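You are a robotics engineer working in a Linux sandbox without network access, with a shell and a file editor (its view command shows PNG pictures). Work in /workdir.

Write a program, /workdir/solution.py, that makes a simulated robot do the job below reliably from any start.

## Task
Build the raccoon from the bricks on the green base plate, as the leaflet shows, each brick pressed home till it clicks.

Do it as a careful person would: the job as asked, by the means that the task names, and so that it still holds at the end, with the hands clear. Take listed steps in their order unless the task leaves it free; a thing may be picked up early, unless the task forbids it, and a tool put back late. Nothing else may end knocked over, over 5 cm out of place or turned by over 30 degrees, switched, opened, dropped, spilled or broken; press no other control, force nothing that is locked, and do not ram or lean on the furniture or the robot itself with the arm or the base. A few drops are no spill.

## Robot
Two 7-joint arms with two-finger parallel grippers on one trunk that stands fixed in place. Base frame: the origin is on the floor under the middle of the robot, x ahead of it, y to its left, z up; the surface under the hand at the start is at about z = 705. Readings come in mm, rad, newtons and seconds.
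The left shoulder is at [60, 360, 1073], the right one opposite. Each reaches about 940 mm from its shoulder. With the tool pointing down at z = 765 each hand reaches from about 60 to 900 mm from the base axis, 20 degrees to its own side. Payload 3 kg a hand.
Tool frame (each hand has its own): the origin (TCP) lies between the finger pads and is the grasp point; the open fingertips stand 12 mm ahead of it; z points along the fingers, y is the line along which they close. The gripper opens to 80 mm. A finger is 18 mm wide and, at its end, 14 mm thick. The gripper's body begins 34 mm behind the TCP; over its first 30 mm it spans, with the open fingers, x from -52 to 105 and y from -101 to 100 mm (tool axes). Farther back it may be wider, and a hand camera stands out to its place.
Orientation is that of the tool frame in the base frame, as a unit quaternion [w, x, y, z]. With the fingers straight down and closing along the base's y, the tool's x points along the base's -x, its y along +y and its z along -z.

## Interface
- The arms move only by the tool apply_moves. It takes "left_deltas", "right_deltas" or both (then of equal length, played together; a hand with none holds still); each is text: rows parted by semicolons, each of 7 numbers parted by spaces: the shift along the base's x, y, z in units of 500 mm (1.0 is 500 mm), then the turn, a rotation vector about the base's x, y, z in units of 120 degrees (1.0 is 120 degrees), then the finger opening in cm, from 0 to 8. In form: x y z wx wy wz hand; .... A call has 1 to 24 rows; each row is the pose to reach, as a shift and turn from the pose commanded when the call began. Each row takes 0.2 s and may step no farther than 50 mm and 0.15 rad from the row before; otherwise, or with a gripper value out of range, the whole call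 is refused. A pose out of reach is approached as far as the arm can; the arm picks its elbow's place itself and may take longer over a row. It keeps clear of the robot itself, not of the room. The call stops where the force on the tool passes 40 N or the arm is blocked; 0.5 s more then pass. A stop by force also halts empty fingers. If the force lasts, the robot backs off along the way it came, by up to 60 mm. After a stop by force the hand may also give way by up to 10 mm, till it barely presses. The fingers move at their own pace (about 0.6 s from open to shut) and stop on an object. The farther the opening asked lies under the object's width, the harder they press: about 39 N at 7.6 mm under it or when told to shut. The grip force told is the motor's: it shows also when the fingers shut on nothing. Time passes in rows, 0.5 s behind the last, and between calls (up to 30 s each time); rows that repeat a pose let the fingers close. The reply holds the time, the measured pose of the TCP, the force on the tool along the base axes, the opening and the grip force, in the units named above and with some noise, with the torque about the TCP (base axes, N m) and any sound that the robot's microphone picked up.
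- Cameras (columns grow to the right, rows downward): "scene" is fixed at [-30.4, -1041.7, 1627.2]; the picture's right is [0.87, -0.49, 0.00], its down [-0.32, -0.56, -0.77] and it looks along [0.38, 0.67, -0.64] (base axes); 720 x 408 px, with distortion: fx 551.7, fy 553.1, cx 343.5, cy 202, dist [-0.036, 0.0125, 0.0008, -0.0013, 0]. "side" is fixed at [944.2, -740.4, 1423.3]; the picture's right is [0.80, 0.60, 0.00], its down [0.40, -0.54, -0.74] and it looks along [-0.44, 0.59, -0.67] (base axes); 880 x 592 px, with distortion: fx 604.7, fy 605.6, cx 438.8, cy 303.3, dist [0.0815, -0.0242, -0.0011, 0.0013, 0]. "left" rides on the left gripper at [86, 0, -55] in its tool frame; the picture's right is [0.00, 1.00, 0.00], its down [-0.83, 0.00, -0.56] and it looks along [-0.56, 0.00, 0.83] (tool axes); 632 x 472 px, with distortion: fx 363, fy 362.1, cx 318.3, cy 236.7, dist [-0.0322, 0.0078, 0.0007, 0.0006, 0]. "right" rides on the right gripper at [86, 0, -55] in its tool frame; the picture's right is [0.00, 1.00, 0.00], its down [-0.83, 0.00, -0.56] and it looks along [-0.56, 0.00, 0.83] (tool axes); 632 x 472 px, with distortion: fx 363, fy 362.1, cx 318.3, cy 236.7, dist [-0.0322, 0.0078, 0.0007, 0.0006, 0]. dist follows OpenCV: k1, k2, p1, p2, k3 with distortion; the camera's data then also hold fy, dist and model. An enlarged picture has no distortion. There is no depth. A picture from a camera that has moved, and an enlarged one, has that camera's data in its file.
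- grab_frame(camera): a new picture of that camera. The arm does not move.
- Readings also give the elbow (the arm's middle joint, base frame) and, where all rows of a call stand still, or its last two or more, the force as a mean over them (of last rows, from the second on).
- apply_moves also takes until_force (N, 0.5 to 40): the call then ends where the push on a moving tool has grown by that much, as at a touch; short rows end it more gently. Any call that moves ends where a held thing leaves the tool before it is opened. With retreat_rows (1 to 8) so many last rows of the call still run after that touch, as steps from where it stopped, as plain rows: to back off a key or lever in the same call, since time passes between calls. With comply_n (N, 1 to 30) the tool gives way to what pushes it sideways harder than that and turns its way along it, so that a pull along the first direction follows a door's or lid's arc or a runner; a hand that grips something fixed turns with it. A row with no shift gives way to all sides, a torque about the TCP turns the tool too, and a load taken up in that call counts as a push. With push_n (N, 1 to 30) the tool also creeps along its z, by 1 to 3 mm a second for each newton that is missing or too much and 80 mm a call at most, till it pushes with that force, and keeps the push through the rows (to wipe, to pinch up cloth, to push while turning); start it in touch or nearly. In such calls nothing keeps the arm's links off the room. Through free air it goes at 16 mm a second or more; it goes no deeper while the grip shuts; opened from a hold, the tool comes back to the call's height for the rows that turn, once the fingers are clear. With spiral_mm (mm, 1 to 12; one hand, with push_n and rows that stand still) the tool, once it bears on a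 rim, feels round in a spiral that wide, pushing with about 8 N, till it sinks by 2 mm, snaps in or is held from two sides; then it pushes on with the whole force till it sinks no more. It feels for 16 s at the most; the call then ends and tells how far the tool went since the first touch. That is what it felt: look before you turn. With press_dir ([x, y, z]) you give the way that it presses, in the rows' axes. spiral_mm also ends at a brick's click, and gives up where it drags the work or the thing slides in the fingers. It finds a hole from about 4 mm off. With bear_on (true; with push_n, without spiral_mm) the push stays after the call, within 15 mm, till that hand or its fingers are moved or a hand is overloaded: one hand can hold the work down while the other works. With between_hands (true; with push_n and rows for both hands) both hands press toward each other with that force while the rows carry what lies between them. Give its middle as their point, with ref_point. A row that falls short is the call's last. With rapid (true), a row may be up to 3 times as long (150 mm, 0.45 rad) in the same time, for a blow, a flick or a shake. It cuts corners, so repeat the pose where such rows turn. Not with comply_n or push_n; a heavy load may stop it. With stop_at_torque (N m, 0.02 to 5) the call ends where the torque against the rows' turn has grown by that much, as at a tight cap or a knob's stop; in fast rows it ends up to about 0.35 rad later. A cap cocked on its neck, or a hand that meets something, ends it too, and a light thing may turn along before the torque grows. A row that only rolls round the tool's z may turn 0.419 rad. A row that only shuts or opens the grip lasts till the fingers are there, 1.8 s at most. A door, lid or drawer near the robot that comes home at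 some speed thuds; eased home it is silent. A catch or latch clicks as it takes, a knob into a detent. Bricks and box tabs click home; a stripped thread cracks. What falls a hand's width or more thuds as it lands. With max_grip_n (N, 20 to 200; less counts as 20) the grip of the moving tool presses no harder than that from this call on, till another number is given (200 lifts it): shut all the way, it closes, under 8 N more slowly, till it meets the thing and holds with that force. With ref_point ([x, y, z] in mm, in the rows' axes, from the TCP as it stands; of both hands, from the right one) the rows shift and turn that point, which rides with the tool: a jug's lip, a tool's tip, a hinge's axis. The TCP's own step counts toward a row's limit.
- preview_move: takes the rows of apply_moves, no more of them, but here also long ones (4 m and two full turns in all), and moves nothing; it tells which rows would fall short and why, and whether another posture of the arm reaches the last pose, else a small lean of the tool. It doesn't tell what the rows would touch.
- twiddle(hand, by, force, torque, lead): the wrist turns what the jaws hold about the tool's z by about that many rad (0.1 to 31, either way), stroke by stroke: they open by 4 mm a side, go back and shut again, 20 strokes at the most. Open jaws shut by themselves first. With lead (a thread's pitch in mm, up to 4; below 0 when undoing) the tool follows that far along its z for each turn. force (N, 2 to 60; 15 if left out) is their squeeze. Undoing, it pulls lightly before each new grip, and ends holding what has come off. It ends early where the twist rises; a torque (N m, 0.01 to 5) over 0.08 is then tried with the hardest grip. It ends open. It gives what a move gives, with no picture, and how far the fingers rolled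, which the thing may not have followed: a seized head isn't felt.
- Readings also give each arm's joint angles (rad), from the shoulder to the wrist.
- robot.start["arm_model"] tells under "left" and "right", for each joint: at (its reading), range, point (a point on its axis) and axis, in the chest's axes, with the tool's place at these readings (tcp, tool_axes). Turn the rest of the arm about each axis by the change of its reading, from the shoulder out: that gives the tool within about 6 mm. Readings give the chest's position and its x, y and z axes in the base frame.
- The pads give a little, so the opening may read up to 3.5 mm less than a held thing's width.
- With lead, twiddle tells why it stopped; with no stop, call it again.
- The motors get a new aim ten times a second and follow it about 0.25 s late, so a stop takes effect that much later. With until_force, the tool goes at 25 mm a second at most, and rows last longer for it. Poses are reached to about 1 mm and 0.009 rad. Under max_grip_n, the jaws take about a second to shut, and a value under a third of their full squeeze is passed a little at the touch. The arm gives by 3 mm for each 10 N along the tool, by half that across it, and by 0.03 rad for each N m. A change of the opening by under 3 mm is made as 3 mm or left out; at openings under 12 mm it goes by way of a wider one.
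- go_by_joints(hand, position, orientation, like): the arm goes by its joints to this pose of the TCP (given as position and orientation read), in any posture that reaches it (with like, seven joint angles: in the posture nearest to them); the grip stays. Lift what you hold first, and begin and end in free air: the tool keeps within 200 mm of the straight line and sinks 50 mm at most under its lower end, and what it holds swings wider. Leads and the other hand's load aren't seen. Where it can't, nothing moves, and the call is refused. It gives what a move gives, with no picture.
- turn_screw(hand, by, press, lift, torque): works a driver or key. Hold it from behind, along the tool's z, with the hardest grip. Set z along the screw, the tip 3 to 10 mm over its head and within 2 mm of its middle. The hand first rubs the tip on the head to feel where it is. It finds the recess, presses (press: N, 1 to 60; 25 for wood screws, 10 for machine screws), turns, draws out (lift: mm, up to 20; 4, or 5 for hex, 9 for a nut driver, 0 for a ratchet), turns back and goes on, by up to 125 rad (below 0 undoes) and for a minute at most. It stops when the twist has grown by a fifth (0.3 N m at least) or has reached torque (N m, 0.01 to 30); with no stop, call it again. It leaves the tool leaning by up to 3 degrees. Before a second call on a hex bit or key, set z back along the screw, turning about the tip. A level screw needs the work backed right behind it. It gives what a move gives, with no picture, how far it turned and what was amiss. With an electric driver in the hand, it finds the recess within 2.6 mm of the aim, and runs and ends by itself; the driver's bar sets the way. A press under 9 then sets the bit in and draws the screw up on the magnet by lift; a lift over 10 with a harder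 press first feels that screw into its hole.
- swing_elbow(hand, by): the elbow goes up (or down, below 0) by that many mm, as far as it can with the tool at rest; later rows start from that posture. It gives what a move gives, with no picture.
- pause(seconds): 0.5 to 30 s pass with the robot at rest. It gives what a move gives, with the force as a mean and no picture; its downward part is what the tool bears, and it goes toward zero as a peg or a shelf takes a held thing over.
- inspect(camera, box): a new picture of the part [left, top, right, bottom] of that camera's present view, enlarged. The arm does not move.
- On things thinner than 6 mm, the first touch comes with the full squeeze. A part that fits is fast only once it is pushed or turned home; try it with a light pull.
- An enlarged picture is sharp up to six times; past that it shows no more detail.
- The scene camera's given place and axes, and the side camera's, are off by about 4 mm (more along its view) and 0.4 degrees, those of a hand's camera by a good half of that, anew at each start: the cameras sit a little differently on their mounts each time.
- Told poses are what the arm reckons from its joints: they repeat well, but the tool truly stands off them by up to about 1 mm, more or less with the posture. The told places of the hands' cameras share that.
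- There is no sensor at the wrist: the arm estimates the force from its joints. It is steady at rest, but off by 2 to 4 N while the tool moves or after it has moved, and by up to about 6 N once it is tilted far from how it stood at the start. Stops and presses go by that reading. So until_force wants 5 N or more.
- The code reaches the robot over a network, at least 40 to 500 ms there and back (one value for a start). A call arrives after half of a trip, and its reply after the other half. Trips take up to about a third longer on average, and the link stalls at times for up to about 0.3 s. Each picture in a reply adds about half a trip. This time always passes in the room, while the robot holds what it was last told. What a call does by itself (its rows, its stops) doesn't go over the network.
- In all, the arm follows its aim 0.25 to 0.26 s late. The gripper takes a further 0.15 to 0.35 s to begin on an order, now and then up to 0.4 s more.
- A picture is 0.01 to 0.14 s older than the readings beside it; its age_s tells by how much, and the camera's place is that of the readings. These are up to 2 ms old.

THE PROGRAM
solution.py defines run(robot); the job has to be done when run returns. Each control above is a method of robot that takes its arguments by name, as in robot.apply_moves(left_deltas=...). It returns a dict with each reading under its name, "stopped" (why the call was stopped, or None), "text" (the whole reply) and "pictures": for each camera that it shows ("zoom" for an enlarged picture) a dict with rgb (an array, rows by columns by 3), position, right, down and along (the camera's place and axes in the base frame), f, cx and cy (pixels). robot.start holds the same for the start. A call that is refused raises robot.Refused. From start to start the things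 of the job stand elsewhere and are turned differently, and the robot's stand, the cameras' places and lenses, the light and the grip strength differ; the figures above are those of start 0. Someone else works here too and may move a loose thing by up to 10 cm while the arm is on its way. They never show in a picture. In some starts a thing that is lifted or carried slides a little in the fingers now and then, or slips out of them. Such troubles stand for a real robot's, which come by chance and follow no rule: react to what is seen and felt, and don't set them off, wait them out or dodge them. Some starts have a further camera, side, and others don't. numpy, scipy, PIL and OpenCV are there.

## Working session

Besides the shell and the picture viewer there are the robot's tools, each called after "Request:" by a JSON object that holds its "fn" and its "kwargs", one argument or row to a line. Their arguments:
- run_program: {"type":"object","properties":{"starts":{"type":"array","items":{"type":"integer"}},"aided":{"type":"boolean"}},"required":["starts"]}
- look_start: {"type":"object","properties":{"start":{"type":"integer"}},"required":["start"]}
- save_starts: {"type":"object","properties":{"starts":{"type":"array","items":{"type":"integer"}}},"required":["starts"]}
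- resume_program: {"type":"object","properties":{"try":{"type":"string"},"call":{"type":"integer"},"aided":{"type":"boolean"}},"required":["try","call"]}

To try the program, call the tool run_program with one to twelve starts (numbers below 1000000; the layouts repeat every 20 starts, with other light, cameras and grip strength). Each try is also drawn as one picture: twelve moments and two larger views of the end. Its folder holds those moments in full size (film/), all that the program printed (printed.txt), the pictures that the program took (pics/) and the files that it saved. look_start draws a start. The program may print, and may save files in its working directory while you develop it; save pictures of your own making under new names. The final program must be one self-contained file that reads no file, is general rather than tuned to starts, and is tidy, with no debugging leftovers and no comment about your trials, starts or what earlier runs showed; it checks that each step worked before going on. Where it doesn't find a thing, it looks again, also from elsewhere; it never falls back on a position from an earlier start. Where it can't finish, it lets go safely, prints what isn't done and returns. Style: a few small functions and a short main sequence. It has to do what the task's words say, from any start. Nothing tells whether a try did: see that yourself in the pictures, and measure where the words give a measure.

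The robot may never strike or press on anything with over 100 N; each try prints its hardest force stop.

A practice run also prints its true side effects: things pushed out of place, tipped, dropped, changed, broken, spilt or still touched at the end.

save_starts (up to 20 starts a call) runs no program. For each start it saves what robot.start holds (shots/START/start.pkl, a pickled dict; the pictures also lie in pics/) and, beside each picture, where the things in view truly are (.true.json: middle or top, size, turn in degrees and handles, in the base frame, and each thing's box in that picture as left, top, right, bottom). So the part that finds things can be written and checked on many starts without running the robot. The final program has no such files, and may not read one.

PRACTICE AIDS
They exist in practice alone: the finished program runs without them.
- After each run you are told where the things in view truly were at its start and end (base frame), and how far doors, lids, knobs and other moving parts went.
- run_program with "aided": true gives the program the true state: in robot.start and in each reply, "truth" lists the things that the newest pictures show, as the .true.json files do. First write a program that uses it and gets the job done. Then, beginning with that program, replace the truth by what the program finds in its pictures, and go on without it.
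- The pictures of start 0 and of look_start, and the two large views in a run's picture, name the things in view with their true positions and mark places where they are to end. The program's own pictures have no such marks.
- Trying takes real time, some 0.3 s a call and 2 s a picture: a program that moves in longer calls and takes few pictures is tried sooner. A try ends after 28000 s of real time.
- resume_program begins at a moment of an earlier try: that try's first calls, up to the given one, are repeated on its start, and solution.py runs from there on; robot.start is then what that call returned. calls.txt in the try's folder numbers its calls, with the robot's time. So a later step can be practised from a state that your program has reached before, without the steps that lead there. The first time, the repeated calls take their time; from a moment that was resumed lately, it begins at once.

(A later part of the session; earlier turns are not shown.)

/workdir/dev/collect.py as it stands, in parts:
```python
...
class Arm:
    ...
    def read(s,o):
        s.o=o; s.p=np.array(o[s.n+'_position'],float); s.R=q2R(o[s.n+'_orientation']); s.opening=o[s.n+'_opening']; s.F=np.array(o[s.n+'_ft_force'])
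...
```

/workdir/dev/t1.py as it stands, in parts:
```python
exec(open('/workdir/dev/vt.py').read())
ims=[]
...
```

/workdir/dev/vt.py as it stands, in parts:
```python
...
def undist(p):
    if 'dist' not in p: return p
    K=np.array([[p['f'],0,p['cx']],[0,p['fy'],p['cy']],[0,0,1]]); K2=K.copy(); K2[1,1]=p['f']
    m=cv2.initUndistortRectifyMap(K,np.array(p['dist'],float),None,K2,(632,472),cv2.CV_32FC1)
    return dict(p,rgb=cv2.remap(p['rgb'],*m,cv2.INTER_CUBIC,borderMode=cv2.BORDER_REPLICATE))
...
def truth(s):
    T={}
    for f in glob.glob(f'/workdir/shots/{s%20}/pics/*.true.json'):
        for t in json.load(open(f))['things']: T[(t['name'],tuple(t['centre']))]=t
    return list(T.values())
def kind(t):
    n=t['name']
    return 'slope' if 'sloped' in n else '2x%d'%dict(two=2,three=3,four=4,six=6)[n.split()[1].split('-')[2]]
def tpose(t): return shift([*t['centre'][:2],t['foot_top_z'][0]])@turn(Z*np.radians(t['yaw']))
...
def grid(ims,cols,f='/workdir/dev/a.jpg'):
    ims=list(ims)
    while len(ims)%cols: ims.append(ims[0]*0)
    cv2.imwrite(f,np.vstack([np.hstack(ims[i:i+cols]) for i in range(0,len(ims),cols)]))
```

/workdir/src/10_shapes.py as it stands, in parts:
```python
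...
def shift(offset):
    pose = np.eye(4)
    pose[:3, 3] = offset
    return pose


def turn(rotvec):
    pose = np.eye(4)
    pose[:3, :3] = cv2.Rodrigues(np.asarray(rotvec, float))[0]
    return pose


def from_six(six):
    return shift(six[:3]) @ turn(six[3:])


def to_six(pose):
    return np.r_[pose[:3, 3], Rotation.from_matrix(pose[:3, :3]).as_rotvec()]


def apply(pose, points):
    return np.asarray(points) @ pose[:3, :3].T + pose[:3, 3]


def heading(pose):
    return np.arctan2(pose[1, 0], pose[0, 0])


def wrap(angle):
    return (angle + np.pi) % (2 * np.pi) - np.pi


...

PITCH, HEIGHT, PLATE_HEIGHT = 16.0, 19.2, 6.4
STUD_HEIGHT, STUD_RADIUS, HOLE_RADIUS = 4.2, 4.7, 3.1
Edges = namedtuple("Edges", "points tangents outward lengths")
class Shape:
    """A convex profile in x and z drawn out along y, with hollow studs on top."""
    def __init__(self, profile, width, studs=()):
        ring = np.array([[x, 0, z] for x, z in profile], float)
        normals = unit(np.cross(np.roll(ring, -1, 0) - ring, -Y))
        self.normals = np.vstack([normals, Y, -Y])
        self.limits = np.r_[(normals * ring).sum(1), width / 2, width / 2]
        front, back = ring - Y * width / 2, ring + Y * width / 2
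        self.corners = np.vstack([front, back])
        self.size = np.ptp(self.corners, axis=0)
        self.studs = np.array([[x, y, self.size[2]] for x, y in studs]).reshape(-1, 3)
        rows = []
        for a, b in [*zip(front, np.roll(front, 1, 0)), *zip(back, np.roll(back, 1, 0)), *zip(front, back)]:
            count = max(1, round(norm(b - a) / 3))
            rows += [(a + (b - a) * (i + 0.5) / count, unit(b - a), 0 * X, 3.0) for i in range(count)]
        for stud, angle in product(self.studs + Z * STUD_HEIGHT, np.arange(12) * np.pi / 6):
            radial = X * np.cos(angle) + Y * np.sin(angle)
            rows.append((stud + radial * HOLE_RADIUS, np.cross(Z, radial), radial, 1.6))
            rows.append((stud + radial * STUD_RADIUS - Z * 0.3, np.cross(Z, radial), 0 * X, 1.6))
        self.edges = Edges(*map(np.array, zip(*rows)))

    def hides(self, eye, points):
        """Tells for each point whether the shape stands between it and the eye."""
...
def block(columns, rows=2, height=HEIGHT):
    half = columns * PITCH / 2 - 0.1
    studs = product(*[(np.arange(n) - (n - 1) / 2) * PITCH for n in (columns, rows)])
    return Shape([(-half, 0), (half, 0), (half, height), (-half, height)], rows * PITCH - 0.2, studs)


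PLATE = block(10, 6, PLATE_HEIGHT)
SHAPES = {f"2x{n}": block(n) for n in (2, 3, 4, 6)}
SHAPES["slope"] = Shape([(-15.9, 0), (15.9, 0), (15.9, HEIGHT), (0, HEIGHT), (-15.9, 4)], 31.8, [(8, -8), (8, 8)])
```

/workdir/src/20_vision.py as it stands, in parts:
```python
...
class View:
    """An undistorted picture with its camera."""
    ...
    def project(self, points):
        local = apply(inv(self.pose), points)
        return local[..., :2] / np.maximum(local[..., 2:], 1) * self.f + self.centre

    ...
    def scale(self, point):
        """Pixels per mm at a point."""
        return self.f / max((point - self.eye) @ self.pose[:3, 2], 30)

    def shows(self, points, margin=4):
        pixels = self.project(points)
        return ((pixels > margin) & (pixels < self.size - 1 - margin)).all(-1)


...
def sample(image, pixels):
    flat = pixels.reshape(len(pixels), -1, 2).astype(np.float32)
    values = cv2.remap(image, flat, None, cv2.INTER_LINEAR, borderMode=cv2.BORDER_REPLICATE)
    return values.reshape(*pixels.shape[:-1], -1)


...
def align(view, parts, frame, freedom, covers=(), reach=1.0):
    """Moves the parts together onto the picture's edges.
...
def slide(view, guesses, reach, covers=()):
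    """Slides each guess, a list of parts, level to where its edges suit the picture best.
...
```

```bash
cd /workdir
cat > dev/t2.py <<'E'
exec(open('/workdir/dev/vt.py').read())
import re
src=open('src/10_shapes.py').read()
def build(SH=4.2,SR=4.7,HR=3.1,DZ=.3,GAP=.1,WALL=6.4,PH=6.4,H=19.2,KX=0):
    s=src.replace('4.2, 4.7, 3.1',f'{SH},{SR},{HR}').replace('- Z * 0.3',f'- Z*{DZ}').replace('/ 2 - 0.1',f'/2-{GAP}').replace('PITCH - 0.2',f'PITCH-2*{GAP}').replace('15.9',f'{16-GAP}').replace('31.8',f'{32-2*GAP}').replace(', 4)]',f',{WALL})]').replace('19.2, 6.4',f'{H},{PH}').replace('(0, HEIGHT)',f'({KX},HEIGHT)')
    exec(s,globals())
build()
D=[]
for s in (3,8,10,12,15):
    for l in pickle.load(open(f'runs/008_start{s}/log.pkl','rb')):
        if l['tag'] in('plate','hover'):
            v=View(l['pic']); t=l['t']; k='plate' if l['tag']=='plate' else kind(t); S=PLATE if k=='plate' else SHAPES[k]
            P=tpose(t)@turn(Z*np.pi); G=[shift(Z*z)@P for z in (-4,0,4)]; r=slide(v,[[(S,g)] for g in G],8); i=np.argmax([x[0] for x in r]); P=r[i][1]@G[i]
            fr=[5,5,5,.01,.01,.05]
            m,q,n=align(v,[(S,P)],P,fr); P=m@P
            if k!='plate': print(s,t['name'],'%.2f'%q,P[:3,3]-tpose(t)[:3,3],'sc %.1f'%v.scale(P[:3,3]))
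            if q>.5 and (k!='plate' or len(D)%3==0 or np.random.rand()<.2): D.append((v,k,P))
def ev(**kw):
    build(**kw); r={}
    for v,k,P in D:
        S=PLATE if k=='plate' else SHAPES[k]; r.setdefault(k[0],[]).append(align(v,[(S,P)],P,[5,5,5,.01,.01,.05],reach=.5)[1])
    return np.array([np.mean(r[k]) for k in 'p2s'])
cur=dict(SH=4.2,SR=4.7,HR=3.1,DZ=.3,GAP=.1,WALL=6.4,PH=6.4,H=19.2,KX=0)
for it in range(2):
  for k,d in (('WALL',.4),('SH',.15),('HR',.1),('SR',.1),('DZ',.15),('GAP',.06),('PH',.3),('H',.2),('KX',.2)):
    vs=[round(cur[k]+i*d,2) for i in (-2,-1,0,1,2)]; r=[ev(**{**cur,k:x}) for x in vs]; i=int(np.argmax([x.sum() for x in r])); cur[k]=vs[i]
    if it: print(k,vs,np.round([x.mean()*100 for x in r],1),r[i])
print(cur)
E
time python3 dev/t2.py
```

```text
3 black two-by-six brick 0.55 [ 1.08 -4.87 -8.59] sc 3.3
3 white two-by-four brick 0.79 [ 1.08 -3.88 -7.66] sc 4.4
3 grey two-by-two sloped brick 0.84 [-1.01 -0.41 -1.92] sc 7.0
3 grey two-by-six brick 0.69 [-1.56 -0.04 -1.48] sc 3.4
8 black two-by-six brick 0.74 [-0.15  2.96 -3.64] sc 3.3
8 white two-by-four brick 0.83 [ 0.59 -4.6  -3.41] sc 4.5
8 black two-by-three brick 0.82 [-1.95  2.93  0.31] sc 5.7
8 grey two-by-six brick 0.76 [1.21 3.72 1.34] sc 3.5
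10 black two-by-three brick 0.75 [ 0.77 -1.15 -0.08] sc 5.6
10 white two-by-two brick 0.85 [ 0.48 -0.94  0.51] sc 7.1
10 grey two-by-six brick 0.69 [-2.69 -3.26  5.33] sc 3.6
10 grey two-by-two sloped brick 0.82 [-2.46 -3.2   5.2 ] sc 7.4
12 white two-by-two brick 0.76 [-2.91  2.32 -6.12] sc 6.8
12 black two-by-six brick 0.61 [-2.3   2.31 -6.93] sc 3.3
12 grey two-by-two sloped brick 0.18 [ 1.72 -0.33  4.52] sc 7.3
12 black two-by-three brick 0.70 [ 3.53 -3.64 -2.  ] sc 5.4
15 grey two-by-four brick 0.77 [-2.66 -2.07 -1.4 ] sc 4.6
15 black two-by-two sloped brick 0.88 [-2.37 -2.79 -1.83] sc 7.0
15 black two-by-three brick 0.79 [ 2.28  1.67 -3.64] sc 5.5
15 black two-by-two sloped brick 0.90 [ 2.43  1.93 -3.65] sc 6.9
WALL [6.0, 6.4, 6.8, 7.2, 7.6] [83.9 85.7 86.2 85.5 84.5] [0.82 0.86 0.9 ]
SH [4.2, 4.35, 4.5, 4.65, 4.8] [85.6 86.  86.2 85.3 83.7] [0.82 0.86 0.9 ]
HR [2.7, 2.8, 2.9, 3.0, 3.1] [86.7 88.2 86.2 81.7 76.3] [0.87 0.87 0.9 ]
SR [4.5, 4.6, 4.7, 4.8, 4.9] [85.3 88.1 88.2 85.6 81.7] [0.87 0.87 0.9 ]
DZ [-0.15, 0.0, 0.15, 0.3, 0.45] [87.1 88.1 88.2 87.4 85.6] [0.87 0.87 0.9 ]
GAP [0.04, 0.1, 0.16, 0.22, 0.28] [87.2 87.8 88.2 88.  87.5] [0.87 0.87 0.9 ]
PH [5.2, 5.5, 5.8, 6.1, 6.4] [88.2 88.2 88.2 88.1 88.1] [0.87 0.87 0.9 ]
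H [18.6, 18.8, 19.0, 19.2, 19.4] [87.7 88.1 88.2 87.8 87.2] [0.87 0.87 0.9 ]
KX [-0.2, 0.0, 0.2, 0.4, 0.6] [87.3 87.8 88.2 88.  87.5] [0.87 0.87 0.9 ]
{'SH': 4.5, 'SR': 4.7, 'HR': 2.8, 'DZ': 0.15, 'GAP': 0.16, 'WALL': 6.8, 'PH': 5.5, 'H': 19.0, 'KX': 0.2}
real	1m20.558s
user	1m27.970s
sys	0m1.589s
```

```bash
cd /workdir; python3 - <<'E'
s=open('src/10_shapes.py').read()
s=s.replace('16.0, 19.2, 6.4','16.0, 19.1, 6.1').replace('4.2, 4.7, 3.1','4.45, 4.65, 2.8').replace(' - Z * 0.3',' - Z * 0.1').replace('/ 2 - 0.1','/ 2 - 0.15').replace('PITCH - 0.2','PITCH - 0.3')
s=s.replace('Shape([(-15.9, 0), (15.9, 0), (15.9, HEIGHT), (0, HEIGHT), (-15.9, 4)], 31.8, [(8, -8), (8, 8)])','Shape([(-15.85, 0), (15.85, 0), (15.85, HEIGHT), (0.1, HEIGHT), (-15.85, 6.7)], 31.7,\n                        [(8, -8), (8, 8)])')
open('src/10_shapes.py','w').write(s)
E
cat > dev/t3.py <<'E'
exec(open('/workdir/dev/vt.py').read())
M={}
for s in (3,8,10,12,15):
  L=pickle.load(open(f'runs/008_start{s}/log.pkl','rb'))
  for h in ('left','right'):
    D=[]
    for l in L:
        if l['tag']=='plate' and l['hand']==h:
            v=View(l['pic']); S=PLATE; P0=tpose(l['t'])
            G=[shift(Z*z)@P0 for z in (-8,-4,0,4,8)]; r=slide(v,[[(S,g)] for g in G],8); i=np.argmax([x[0] for x in r]); P=r[i][1]@G[i]
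            m,q,n=align(v,[(S,P)],P,[5,5,5,.02,.02,.05]); P=m@P; D.append((v,inv(v.pose)@P,q))
    def res(x):
        pl=shift(x[:3])@P0@turn(Z*x[3])
        return np.concatenate([to_six(inv(pl)@v.told@from_six(x[4:])@c)/[.25,.25,.25,.002,.002,.002] for v,c,q in D]+[x[4:]/[3,3,5,.005,.005,.005]])
    r=least_squares(res,np.zeros(10),x_scale=[1,1,1,.01,1,1,1,.01,.01,.01]); x=r.x; R=r.fun[:-6].reshape(-1,6); M[s,h]=from_six(x[4:])
    print(s,h,np.array([d[2] for d in D]),'plate',x[:3],'mount',x[4:7],np.degrees(x[7:]),'rms',np.sqrt((R**2).mean(0)))
    for l in L:
        if l['tag']=='hover' and l['hand']==h:
            v=View(l['pic'],M[s,h]); S=SHAPES[kind(l['t'])]; P0=tpose(l['t'])@turn(Z*np.pi); P=slide(v,[[(S,P0)]],8)[0][1]@P0
            m,q,n=align(v,[(S,P)],P,[5,5,5,.005,.005,.05]); P=m@P; print('     ',l['t']['name'],'%.2f'%q,P[:3,3]-P0[:3,3])
print(np.sqrt(np.diag(inv(r.jac.T@r.jac))))
pickle.dump(M,open('dev/mounts.pkl','wb'))
E
python3 dev/t3.py
```

```text
3 left [0.87 0.82 0.86 0.85] plate [-0.73  0.05 -0.22] mount [-0.85  0.52 -8.38] [-0.03  0.09  0.26] rms [0.22 0.19 0.28 0.6  0.59 0.19]
      black two-by-six brick 0.83 [ 0.17 -0.2  -0.98]
      white two-by-four brick 0.91 [ 0.1   0.35 -0.45]
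3 right [0.91 0.91 0.88 0.91] plate [-0.03 -1.19 -0.15] mount [-0.89  0.37 -0.49] [-0.18 -0.21  0.08] rms [0.72 0.6  0.75 1.05 0.72 0.07]
      grey two-by-two sloped brick 0.88 [ 0.42 -0.57 -0.8 ]
      grey two-by-six brick 0.85 [-0.16  0.02 -0.57]
8 left [0.93 0.89 0.94 0.92] plate [-0.75 -0.58 -1.1 ] mount [-0.07 -1.63 -3.09] [-0.14 -0.14  0.16] rms [0.34 0.37 0.7  0.45 0.69 0.07]
      black two-by-six brick 0.85 [ 0.19 -0.12 -1.69]
      white two-by-four brick 0.91 [ 0.17 -1.66 -1.53]
8 right [0.94 0.94 0.91 0.93] plate [-0.29  1.04  0.48] mount [-1.13  1.67  2.87] [-0.05 -0.17  0.07] rms [0.33 0.3  0.5  0.87 0.74 0.18]
      black two-by-three brick 0.92 [ 0.65  0.85 -0.98]
      grey two-by-six brick 0.93 [-0.31  0.78 -0.03]
10 left [0.86 0.83 0.87 0.84] plate [-0.14  0.26 -0.72] mount [-0.65 -1.72  1.2 ] [-0.26  0.01  0.28] rms [0.32 0.27 0.27 0.59 0.11 0.27]
      black two-by-three brick 0.91 [ 0.09 -0.79 -1.46]
      white two-by-two brick 0.90 [-0.16 -0.63 -0.91]
10 right [0.9  0.86 0.89 0.88] plate [ 0.02 -1.43  0.75] mount [-1.12 -0.32  5.79] [ 0.07 -0.21 -0.02] rms [0.28 0.28 0.22 0.88 0.49 0.25]
      grey two-by-six brick 0.83 [-0.12 -1.47  0.45]
      grey two-by-two sloped brick 0.89 [-0.15 -1.21  0.39]
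12 left [0.89 0.82 0.87 0.85] plate [-0.46 -0.76 -1.06] mount [-0.3   0.51 -4.9 ] [-0.08 -0.26  0.26] rms [0.22 0.61 0.21 0.89 0.51 0.11]
      white two-by-two brick 0.86 [-2.07 -0.09 -1.43]
      black two-by-six brick 0.78 [-1.44 -0.29 -2.1 ]
12 right [0.89 0.45 0.84 0.85] plate [ 1.06 -0.45  2.09] mount [-0.09 -1.33 -5.58] [ 0.2  -0.1   0.43] rms [1.76 1.29 5.97 2.38 4.63 0.8 ]
      grey two-by-two sloped brick 0.20 [ 2.19  1.57 -0.05]
      black two-by-three brick 0.84 [0.44 0.34 1.89]
15 left [0.91 0.88 0.92 0.89] plate [-1.35  0.75 -1.01] mount [ 1.78 -1.97 -0.72] [-0.12 -0.13 -0.07] rms [0.69 0.41 0.11 0.49 0.43 0.22]
      grey two-by-four brick 0.92 [-1.26 -0.03 -1.65]
      black two-by-two sloped brick 0.91 [-0.99 -0.94 -2.03]
15 right [0.89 0.9  0.87 0.88] plate [-0.07  0.43  0.71] mount [ 1.54  0.2  -2.79] [-0.19 -0.29  0.05] rms [0.31 0.4  0.37 0.92 0.77 0.12]
      black two-by-three brick 0.91 [ 0.98  0.92 -0.63]
      black two-by-two sloped brick 0.94 [ 1.22  1.2  -0.61]
[0.15 0.14 0.58 0.   0.31 0.36 0.51 0.   0.   0.  ]
```

```bash
cd /workdir
cat > dev/t4.py <<'E'
exec(open('/workdir/dev/vt.py').read())
def spots_mask(view):
    light, warm, green = cv2.split(cv2.GaussianBlur(view.tones,(0,0),1))
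    small = cv2.resize(view.tones, None, fx=1/8, fy=1/8, interpolation=cv2.INTER_AREA)
    from scipy.ndimage import median_filter
    ground = cv2.resize(median_filter(small,(17,17,1)), tuple(view.size))
    d = cv2.GaussianBlur(view.tones,(0,0),1)-ground
    return d
ims=[]
for r,s in (('008',3),('008',8),('008',10),('008',12),('008',15),('006',13),('006',11)):
  L=pickle.load(open(f'runs/{r}_start{s}/log.pkl','rb')); T=truth(s)
  for l in L:
    if l['tag']!='survey': continue
    v=View(undist(l['pic'])); out={}
    t0=cv2.GaussianBlur(v.tones,(0,0),3)
    for t in T:
        c=np.array(t['centre'])
        if v.shows(c,20) and ('brick' in t['name'] or 'plate' in t['name']):
            out.setdefault(t['name'][:5],[]).append(sample(t0,v.project(c)[None,None])[0,0])
            k='tray' if 'brick' in t['name'] else 'table'; rad=30 if k=='tray' else 100
            ring=np.array([c+rad*np.array([np.cos(a),np.sin(a),-.2]) for a in np.arange(0,6.3,.3)])
            if t['size'][0]<50 or k=='table': out.setdefault(k,[]).append(np.median(sample(t0,v.project(ring)[None])[0],0))
    print(s,l['hand'][0],' '.join('%s L%.1f w%.2f..%.2f g%.2f|'%(k[:3],np.mean(x,0)[0],np.min(x,0)[1],np.max(x,0)[1],np.mean(x,0)[2]) for k,x in sorted(out.items())))
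E
python3 dev/t4.py
```

```text
3 l bla L3.7 w0.07..0.08 g0.00| gre L4.6 w0.07..0.07 g-0.01| lig L4.3 w0.86..0.86 g0.18| tab L4.8 w0.43..0.43 g-0.09| tra L4.7 w0.40..0.44 g-0.15| whi L5.1 w0.13..0.14 g-0.03|
3 r bla L3.6 w0.06..0.11 g-0.01| gre L4.5 w0.04..0.06 g-0.00| lig L4.2 w0.95..0.95 g0.18| tab L4.7 w0.50..0.50 g-0.12| tra L4.6 w0.37..0.41 g-0.14|
8 l bla L3.5 w0.08..0.09 g-0.01| gre L4.1 w0.04..0.04 g0.02| lig L4.1 w0.69..0.69 g0.17| tab L4.5 w0.45..0.45 g-0.10| tra L4.4 w0.39..0.42 g-0.14| whi L4.6 w0.10..0.12 g-0.02|
8 r bla L3.9 w0.02..0.10 g-0.00| gre L4.5 w0.03..0.04 g0.02| lig L4.1 w0.78..0.78 g0.17| tab L4.4 w0.48..0.48 g-0.11| tra L4.5 w0.34..0.43 g-0.12|
10 l bla L3.7 w0.01..0.02 g0.02| gre L4.3 w-0.03..-0.03 g0.05| lig L4.4 w0.73..0.73 g0.20| tab L4.7 w0.37..0.37 g-0.07| tra L4.6 w0.32..0.34 g-0.11| whi L4.9 w0.04..0.05 g0.02|
10 r bla L3.9 w-0.04..0.05 g0.03| gre L4.4 w-0.03..0.01 g0.04| lig L4.4 w0.89..0.89 g0.23| tab L4.7 w0.42..0.42 g-0.07| tra L4.7 w0.26..0.36 g-0.09|
12 l bla L3.5 w0.12..0.13 g-0.05| gre L4.2 w0.07..0.07 g-0.03| lig L4.2 w0.68..0.68 g0.12| tab L4.5 w0.47..0.47 g-0.14| tra L4.4 w0.41..0.44 g-0.17| whi L4.7 w0.14..0.14 g-0.05|
12 r bla L4.0 w0.01..0.09 g-0.00| gre L4.3 w0.03..0.05 g0.01| lig L4.2 w0.90..0.90 g0.19| tab L4.6 w0.49..0.49 g-0.11| tra L4.6 w0.35..0.38 g-0.14|
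15 l bla L3.5 w0.02..0.03 g-0.02| gre L4.1 w-0.00..-0.00 g-0.00| lig L4.1 w0.76..0.76 g0.17| tab L4.5 w0.41..0.41 g-0.12| tra L4.4 w0.35..0.37 g-0.15| whi L4.6 w0.07..0.07 g-0.03|
15 r bla L3.7 w-0.01..0.03 g-0.00| gre L4.5 w-0.02..0.01 g0.01| lig L4.2 w0.87..0.87 g0.20| tab L4.6 w0.43..0.43 g-0.10| tra L4.6 w0.34..0.41 g-0.13|
13 l bla L3.4 w-0.01..0.00 g-0.00| gre L4.1 w-0.07..-0.07 g0.03| lig L4.4 w0.36..0.36 g0.11| tab L4.5 w0.34..0.34 g-0.08| tra L4.4 w0.28..0.30 g-0.12| whi L4.5 w0.00..0.01 g0.00|
13 r bla L3.5 w-0.05..-0.02 g0.04| gre L4.4 w-0.09..-0.07 g0.07| tra L4.6 w0.26..0.33 g-0.08|
11 l bla L3.5 w0.06..0.06 g-0.00| gre L4.1 w0.01..0.01 g0.02| lig L4.1 w0.67..0.67 g0.19| tab L4.4 w0.41..0.41 g-0.08| tra L4.3 w0.35..0.37 g-0.13| whi L4.5 w0.07..0.08 g-0.00|
11 r bla L3.5 w-0.00..0.06 g-0.00| gre L4.2 w-0.03..-0.02 g0.02| lig L3.9 w0.86..0.86 g0.21| tab L4.2 w0.43..0.43 g-0.09| tra L4.4 w0.31..0.32 g-0.12|
```

```bash
cd /workdir; cat > src/25_recognise.py <<'E'
Fit = namedtuple("Fit", "score index pose quality")


def locate(view, guesses, reach, freedom, covers=(), tries=3):
    """Finds which guess, given as (parts, pose), the picture shows, and its exact pose.

    The freedom counts about upright axes that turn with the guess.
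    """
    placed = [[(shape, pose @ place) for shape, place in parts] for parts, pose in guesses]
    slid = slide(view, placed, reach, covers)
    fits = []
    for i in np.argsort([-score for score, _ in slid])[:tries]:
        step = slid[i][1]
        pose = step @ guesses[i][1]
        frame = shift(pose[:3, 3]) @ turn(Z * heading(pose))
        motion, quality, length = align(view, [(s, step @ p) for s, p in placed[i]], frame, freedom, covers)
        fits.append(Fit((quality - 0.55) * length if length else -np.inf, i, motion @ pose, quality))
    return max(fits, key=lambda fit: fit.score)


# ---------------------------------------------------------------- telling things apart

Brick = namedtuple("Brick", "colour kind pose")
COLOURS = {"2x2": ("black", "white"), "2x3": ("black",), "2x4": ("grey", "white"), "2x6": ("black", "grey"),
           "slope": ("black", "grey")}
SHADES = {"black": -1.15, "grey": -0.35, "white": 0.1}
GOOD_FIT = 0.6


def colour_masks(view):
    """The colourless and the light green pixels, judged against the wood that fills most of the picture."""
    _, warm, green = cv2.split(cv2.GaussianBlur(view.tones, (0, 0), 1))
    woody = warm - 1.5 * green
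    wood = (woody > 0.3) & (green < 0.02)
    level, tint = (np.median(woody[wood]), np.median(green[wood])) if wood.mean() > 0.03 else (0.55, -0.1)
    lime = (green > tint + 0.18) & (green < tint + 0.45) & (warm > level - 0.3)
    return (woody < level - 0.27) & (woody > level - 0.85) & ~lime, lime


def outline_mask(view, parts, grow=0):
    mask = np.zeros(view.size[::-1], np.uint8)
    for shape, pose in parts:
        corners = np.clip(view.project(apply(pose, shape.corners)), -20000, 20000)
        cv2.fillConvexPoly(mask, cv2.convexHull(np.int32(np.round(corners))), 1)
    return cv2.distanceTransform(1 - mask, cv2.DIST_L2, 3) <= grow


def shade(view, shape, pose):
    """How light a brick's duller parts are against its surroundings; glare hardly changes that."""
    scale = view.scale(pose[:3, 3])
    inside, near, far = (outline_mask(view, [(shape, pose)], grow * scale) for grow in (0, 5, 16))
    light = view.tones[..., 0]
    return np.percentile(light[inside], [5, 15, 30]).mean() - np.median(light[far & ~near])


def recognise(view, spot, covers=()):
    """The upright brick that covers a spot, or None."""
    guesses, kinds = [], []
    for kind, shape in SHAPES.items():
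        spare = round(shape.size[0] / PITCH) - 2
        span = {"2x2": np.pi / 2, "slope": 2 * np.pi}.get(kind, np.pi)
        for angle, along in product(np.arange(0, span, np.pi / (18 + 5 * spare)), np.arange(spare + 1) - spare / 2):
            guesses.append(([(shape, np.eye(4))], shift(spot) @ turn(Z * angle) @ shift(X * along * PITCH)))
            kinds.append(kind)
    fit = locate(view, guesses, 10, [5, 5, 3, 0.003, 0.003, 0.2], covers, tries=14)
    if fit.quality < GOOD_FIT:
        return None
    kind = kinds[fit.index]
    seen = shade(view, SHAPES[kind], fit.pose)
    DEBUG("recognise", kind, "q %.2f shade %.2f" % (fit.quality, seen), fit.pose[:3, 3])
    return Brick(min(COLOURS[kind], key=lambda colour: abs(SHADES[colour] - seen)), kind, fit.pose)

E
cat > dev/t5.py <<'E'
exec(open('/workdir/dev/vt.py').read())
last=[None]
def DEBUG(*a): last[0]=a
M=pickle.load(open('dev/mounts.pkl','rb')); st={}; ims=[]; t0=time.time(); n=0
for s in (3,8,10,12,15):
  for l in pickle.load(open(f'runs/008_start{s}/log.pkl','rb')):
    v=View(l['pic'],M[s,l['hand']])
    if l['tag']=='survey':
        a,b=colour_masks(v); im=v.rgb[...,::-1].astype('uint8'); im[a,2]=255; im[b,0]=255; ims.append(cv2.resize(im,(420,314),interpolation=cv2.INTER_AREA))
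    if l['tag'] in('far','hover'):
        t=l['t']; P=tpose(t)@turn(Z*np.pi); spot=np.r_[P[:2,3]+np.random.uniform(-5,5,2),709]; b=recognise(v,spot); n+=1
        if b is None: print(s,l['tag'],t['name'],'NONE'); continue
        sym={'2x2':4,'slope':1}.get(b.kind,2); dy=np.degrees(wrap((heading(b.pose)-heading(P))*sym)/sym)
        w=last[0][2].split(); st.setdefault((l['tag'],t['name'][:5]),[]).append([float(w[1]),float(w[3]),*(b.pose[:3,3]-P[:3,3]),dy])
        if b.kind!=kind(t) or b.colour not in t['name'] or abs(dy)>2: print(s,l['tag'],t['name'],b.colour,last[0],dy)
for k,x in sorted(st.items()): print(k,np.min(x,0),np.max(x,0))
print((time.time()-t0)/n)
grid(ims[:6],3)
E
python3 dev/t5.py
```

```text
8 hover white two-by-four brick grey ('recognise', '2x4', 'q 0.91 shade -0.33', array([353.17, 221.38, 709.5 ])) 0.10269703172057162
8 hover grey two-by-six brick black ('recognise', '2x6', 'q 0.93 shade -0.88', array([ 376.69, -391.21,  710.98])) -0.21415063439446438
12 hover grey two-by-two sloped brick NONE
('far', 'black') [ 0.67 -1.32 -2.39 -3.11 -5.62 -0.95] [ 0.92 -0.88  2.49  1.34 -0.5   0.43]
('far', 'grey ') [ 0.77 -0.6  -1.63 -2.69 -2.53 -0.6 ] [ 0.92 -0.27  1.27  1.63  2.2   0.56]
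('far', 'white') [ 0.76 -0.18 -1.48 -2.97 -2.46 -0.66] [ 0.92 -0.    0.97  0.83 -0.23  0.39]
('hover', 'black') [ 0.77 -1.65 -1.43 -0.95 -2.05 -0.56] [ 0.94 -1.21  1.21  1.2   1.92  0.38]
('hover', 'grey ') [ 0.83 -0.88 -1.27 -1.48 -1.62 -0.48] [ 0.93 -0.34  0.41  0.79  0.46  0.32]
('hover', 'white') [ 0.85 -0.37 -2.07 -1.62 -1.5  -0.23] [ 0.91 -0.02  0.17  0.39 -0.42  0.1 ]
0.4928866730795966
```

View /workdir/dev/a.jpg

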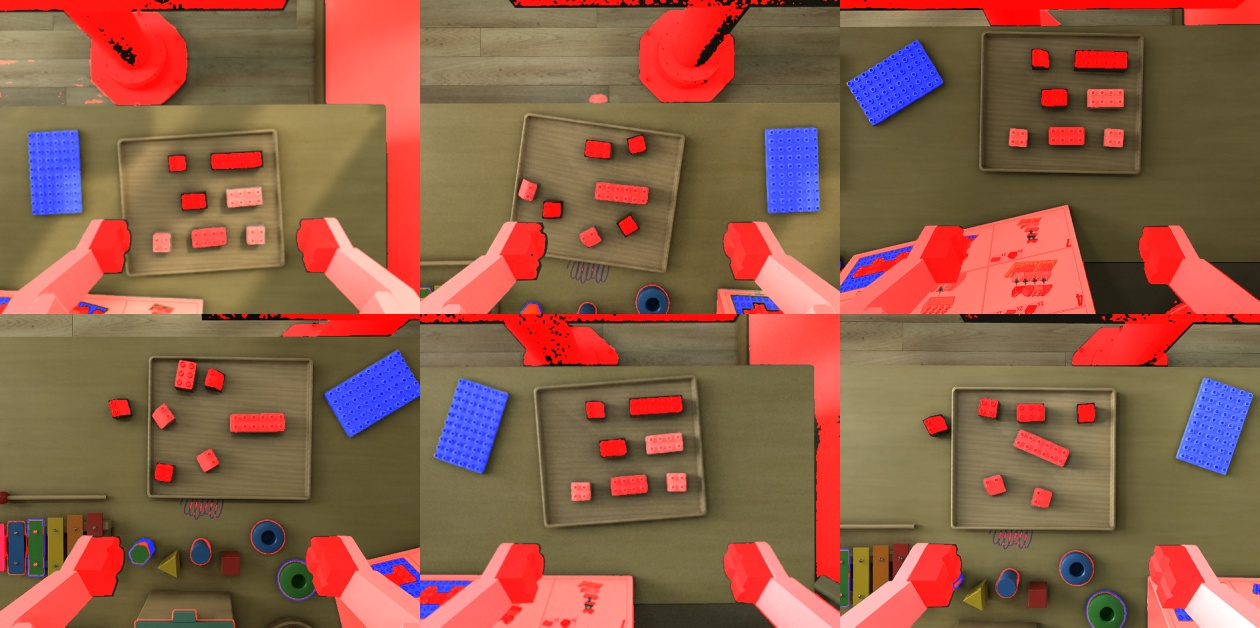

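```bash
cd /workdir
cat > dev/t6.py <<'E'
exec(open('/workdir/dev/vt.py').read())
M=pickle.load(open('dev/mounts.pkl','rb')); st={}
def feats(v,S,P):
    scale = v.scale(P[:3, 3])
    inside, near, far = (outline_mask(v, [(S, P)], grow * scale) for grow in (0, 3, 14))
    light=v.tones[...,0]; plain,_=colour_masks(v); bg=np.median(light[far&~near&~plain]) if (far&~near&~plain).any() else np.median(light[far&~near])
    a=np.arange(24)*np.pi/12; rad=np.c_[np.cos(a),np.sin(a),0*a]; eye=apply(inv(P),v.eye)
    def ring(r,z):
        p=(S.studs[:,None]+rad*r+Z*z).reshape(-1,3); p=p[~S.hides(eye,p)]; return sample(light,v.project(apply(P,p))[None]).ravel()
    rim,top,hole,side=ring(3.7,STUD_HEIGHT),ring(6.6,0),ring(1.6,STUD_HEIGHT),ring(4.7,2.2)
    pc=np.percentile(light[inside],[10,25,50,75])
    m=np.median
    return np.r_[pc,m(rim),m(top),m(hole),m(side),(pc[1]+pc[2])/2,(m(hole)+pc[2])/2,min(pc[2],m(hole)+.5),min(pc[2],pc[0]+.35),min(pc[3],pc[0]+.5)]-bg
for f in glob.glob('runs/00[68]_*/log.pkl'):
  s=int(f.split('start')[1].split('/')[0]); T=truth(s)
  for l in pickle.load(open(f,'rb')):
    if l['tag'] not in('far','hover'): continue
    v=View(undist(l['pic']),M.get((s,l['hand']),np.eye(4)))
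    for t in ([l['t']] if 't' in l else T):
        if 'brick' not in t['name']: continue
        S=SHAPES[kind(t)]; P=tpose(t)@turn(Z*np.pi); c=apply(P,S.corners)
        if not v.shows(c).all() or ('t' not in l and v.project(c)[:,1].max()>320): continue
        r=locate(v,[([(S,np.eye(4))],P)],8,[5,5,5,.003,.003,.1])
        if r.quality>.7: st.setdefault((l['tag'],t['name'][:5]),[]).append(feats(v,S,r.pose))
for k,x in sorted(st.items()): print(k,len(x),'\n  ',np.min(x,0),'\n  ',np.max(x,0))
A={c:np.vstack([x for k,x in st.items() if k[1]==c]) for c in ('black','grey ','white')}
for a,b in (('black','grey '),('grey ','white')): print(A[b].min(0)-A[a].max(0),'\n',(A[b].mean(0)-A[a].mean(0))/(A[a].std(0)+A[b].std(0)))
E
python3 dev/t6.py
```

```text
('far', 'black') 34 
   [-1.35 -1.23 -1.18 -1.1  -1.06 -1.13 -1.73 -1.5  -1.2  -1.42 -1.23 -1.18 -1.1 ] 
   [-0.86 -0.74 -0.23  0.33 -0.47 -0.05 -0.81 -0.83 -0.49 -0.52 -0.31 -0.71 -0.54]
('far', 'grey ') 20 
   [-0.61 -0.45 -0.43 -0.29 -0.12 -0.34 -0.92 -0.55 -0.44 -0.67 -0.43 -0.43 -0.29] 
   [-0.28 -0.18  0.06  0.44  0.11 -0.02 -0.63 -0.05 -0.06 -0.29 -0.13  0.06  0.22]
('far', 'white') 15 
   [-0.26 -0.05  0.18  0.28  0.34  0.19 -0.42  0.04  0.07 -0.12  0.08  0.09  0.24] 
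   [ 0.02  0.16  0.34  0.42  0.48  0.3  -0.24  0.44  0.25  0.03  0.26  0.34  0.42]
('hover', 'black') 25 
   [-1.78 -1.42 -1.25 -0.99 -1.1  -1.29 -1.91 -1.63 -1.33 -1.58 -1.41 -1.43 -1.28] 
   [-1.19 -0.94 -0.73 -0.66 -0.42 -0.67 -1.5  -1.14 -0.85 -1.2  -1.02 -0.84 -0.69]
('hover', 'grey ') 17 
   [-0.94 -0.66 -0.46 -0.28 -0.15 -0.39 -1.23 -0.68 -0.56 -0.84 -0.73 -0.59 -0.44] 
   [-0.28 -0.09  0.23  0.28  0.04 -0.09 -0.76  0.02  0.07 -0.26 -0.26  0.07  0.22]
('hover', 'white') 15 
   [-0.41 -0.27 -0.09  0.18  0.27  0.12 -0.67 -0.14 -0.18 -0.35 -0.17 -0.09  0.09] 
   [-0.04  0.12  0.29  0.37  0.42  0.3  -0.16  0.3   0.21  0.04  0.29  0.24  0.37]
[-0.08  0.08 -0.23 -0.63  0.28 -0.35 -0.42  0.15 -0.07 -0.32 -0.42  0.12  0.11] 
 [2.14 2.58 2.12 1.65 4.   2.39 1.14 2.9  2.41 1.79 1.87 2.51 2.65]
[-0.13 -0.18 -0.32 -0.27  0.17  0.14 -0.04 -0.16 -0.25 -0.08 -0.04 -0.16 -0.13] 
 [1.28 1.39 1.26 1.44 3.52 3.08 1.78 1.2  1.35 1.65 1.83 1.43 1.59]
```

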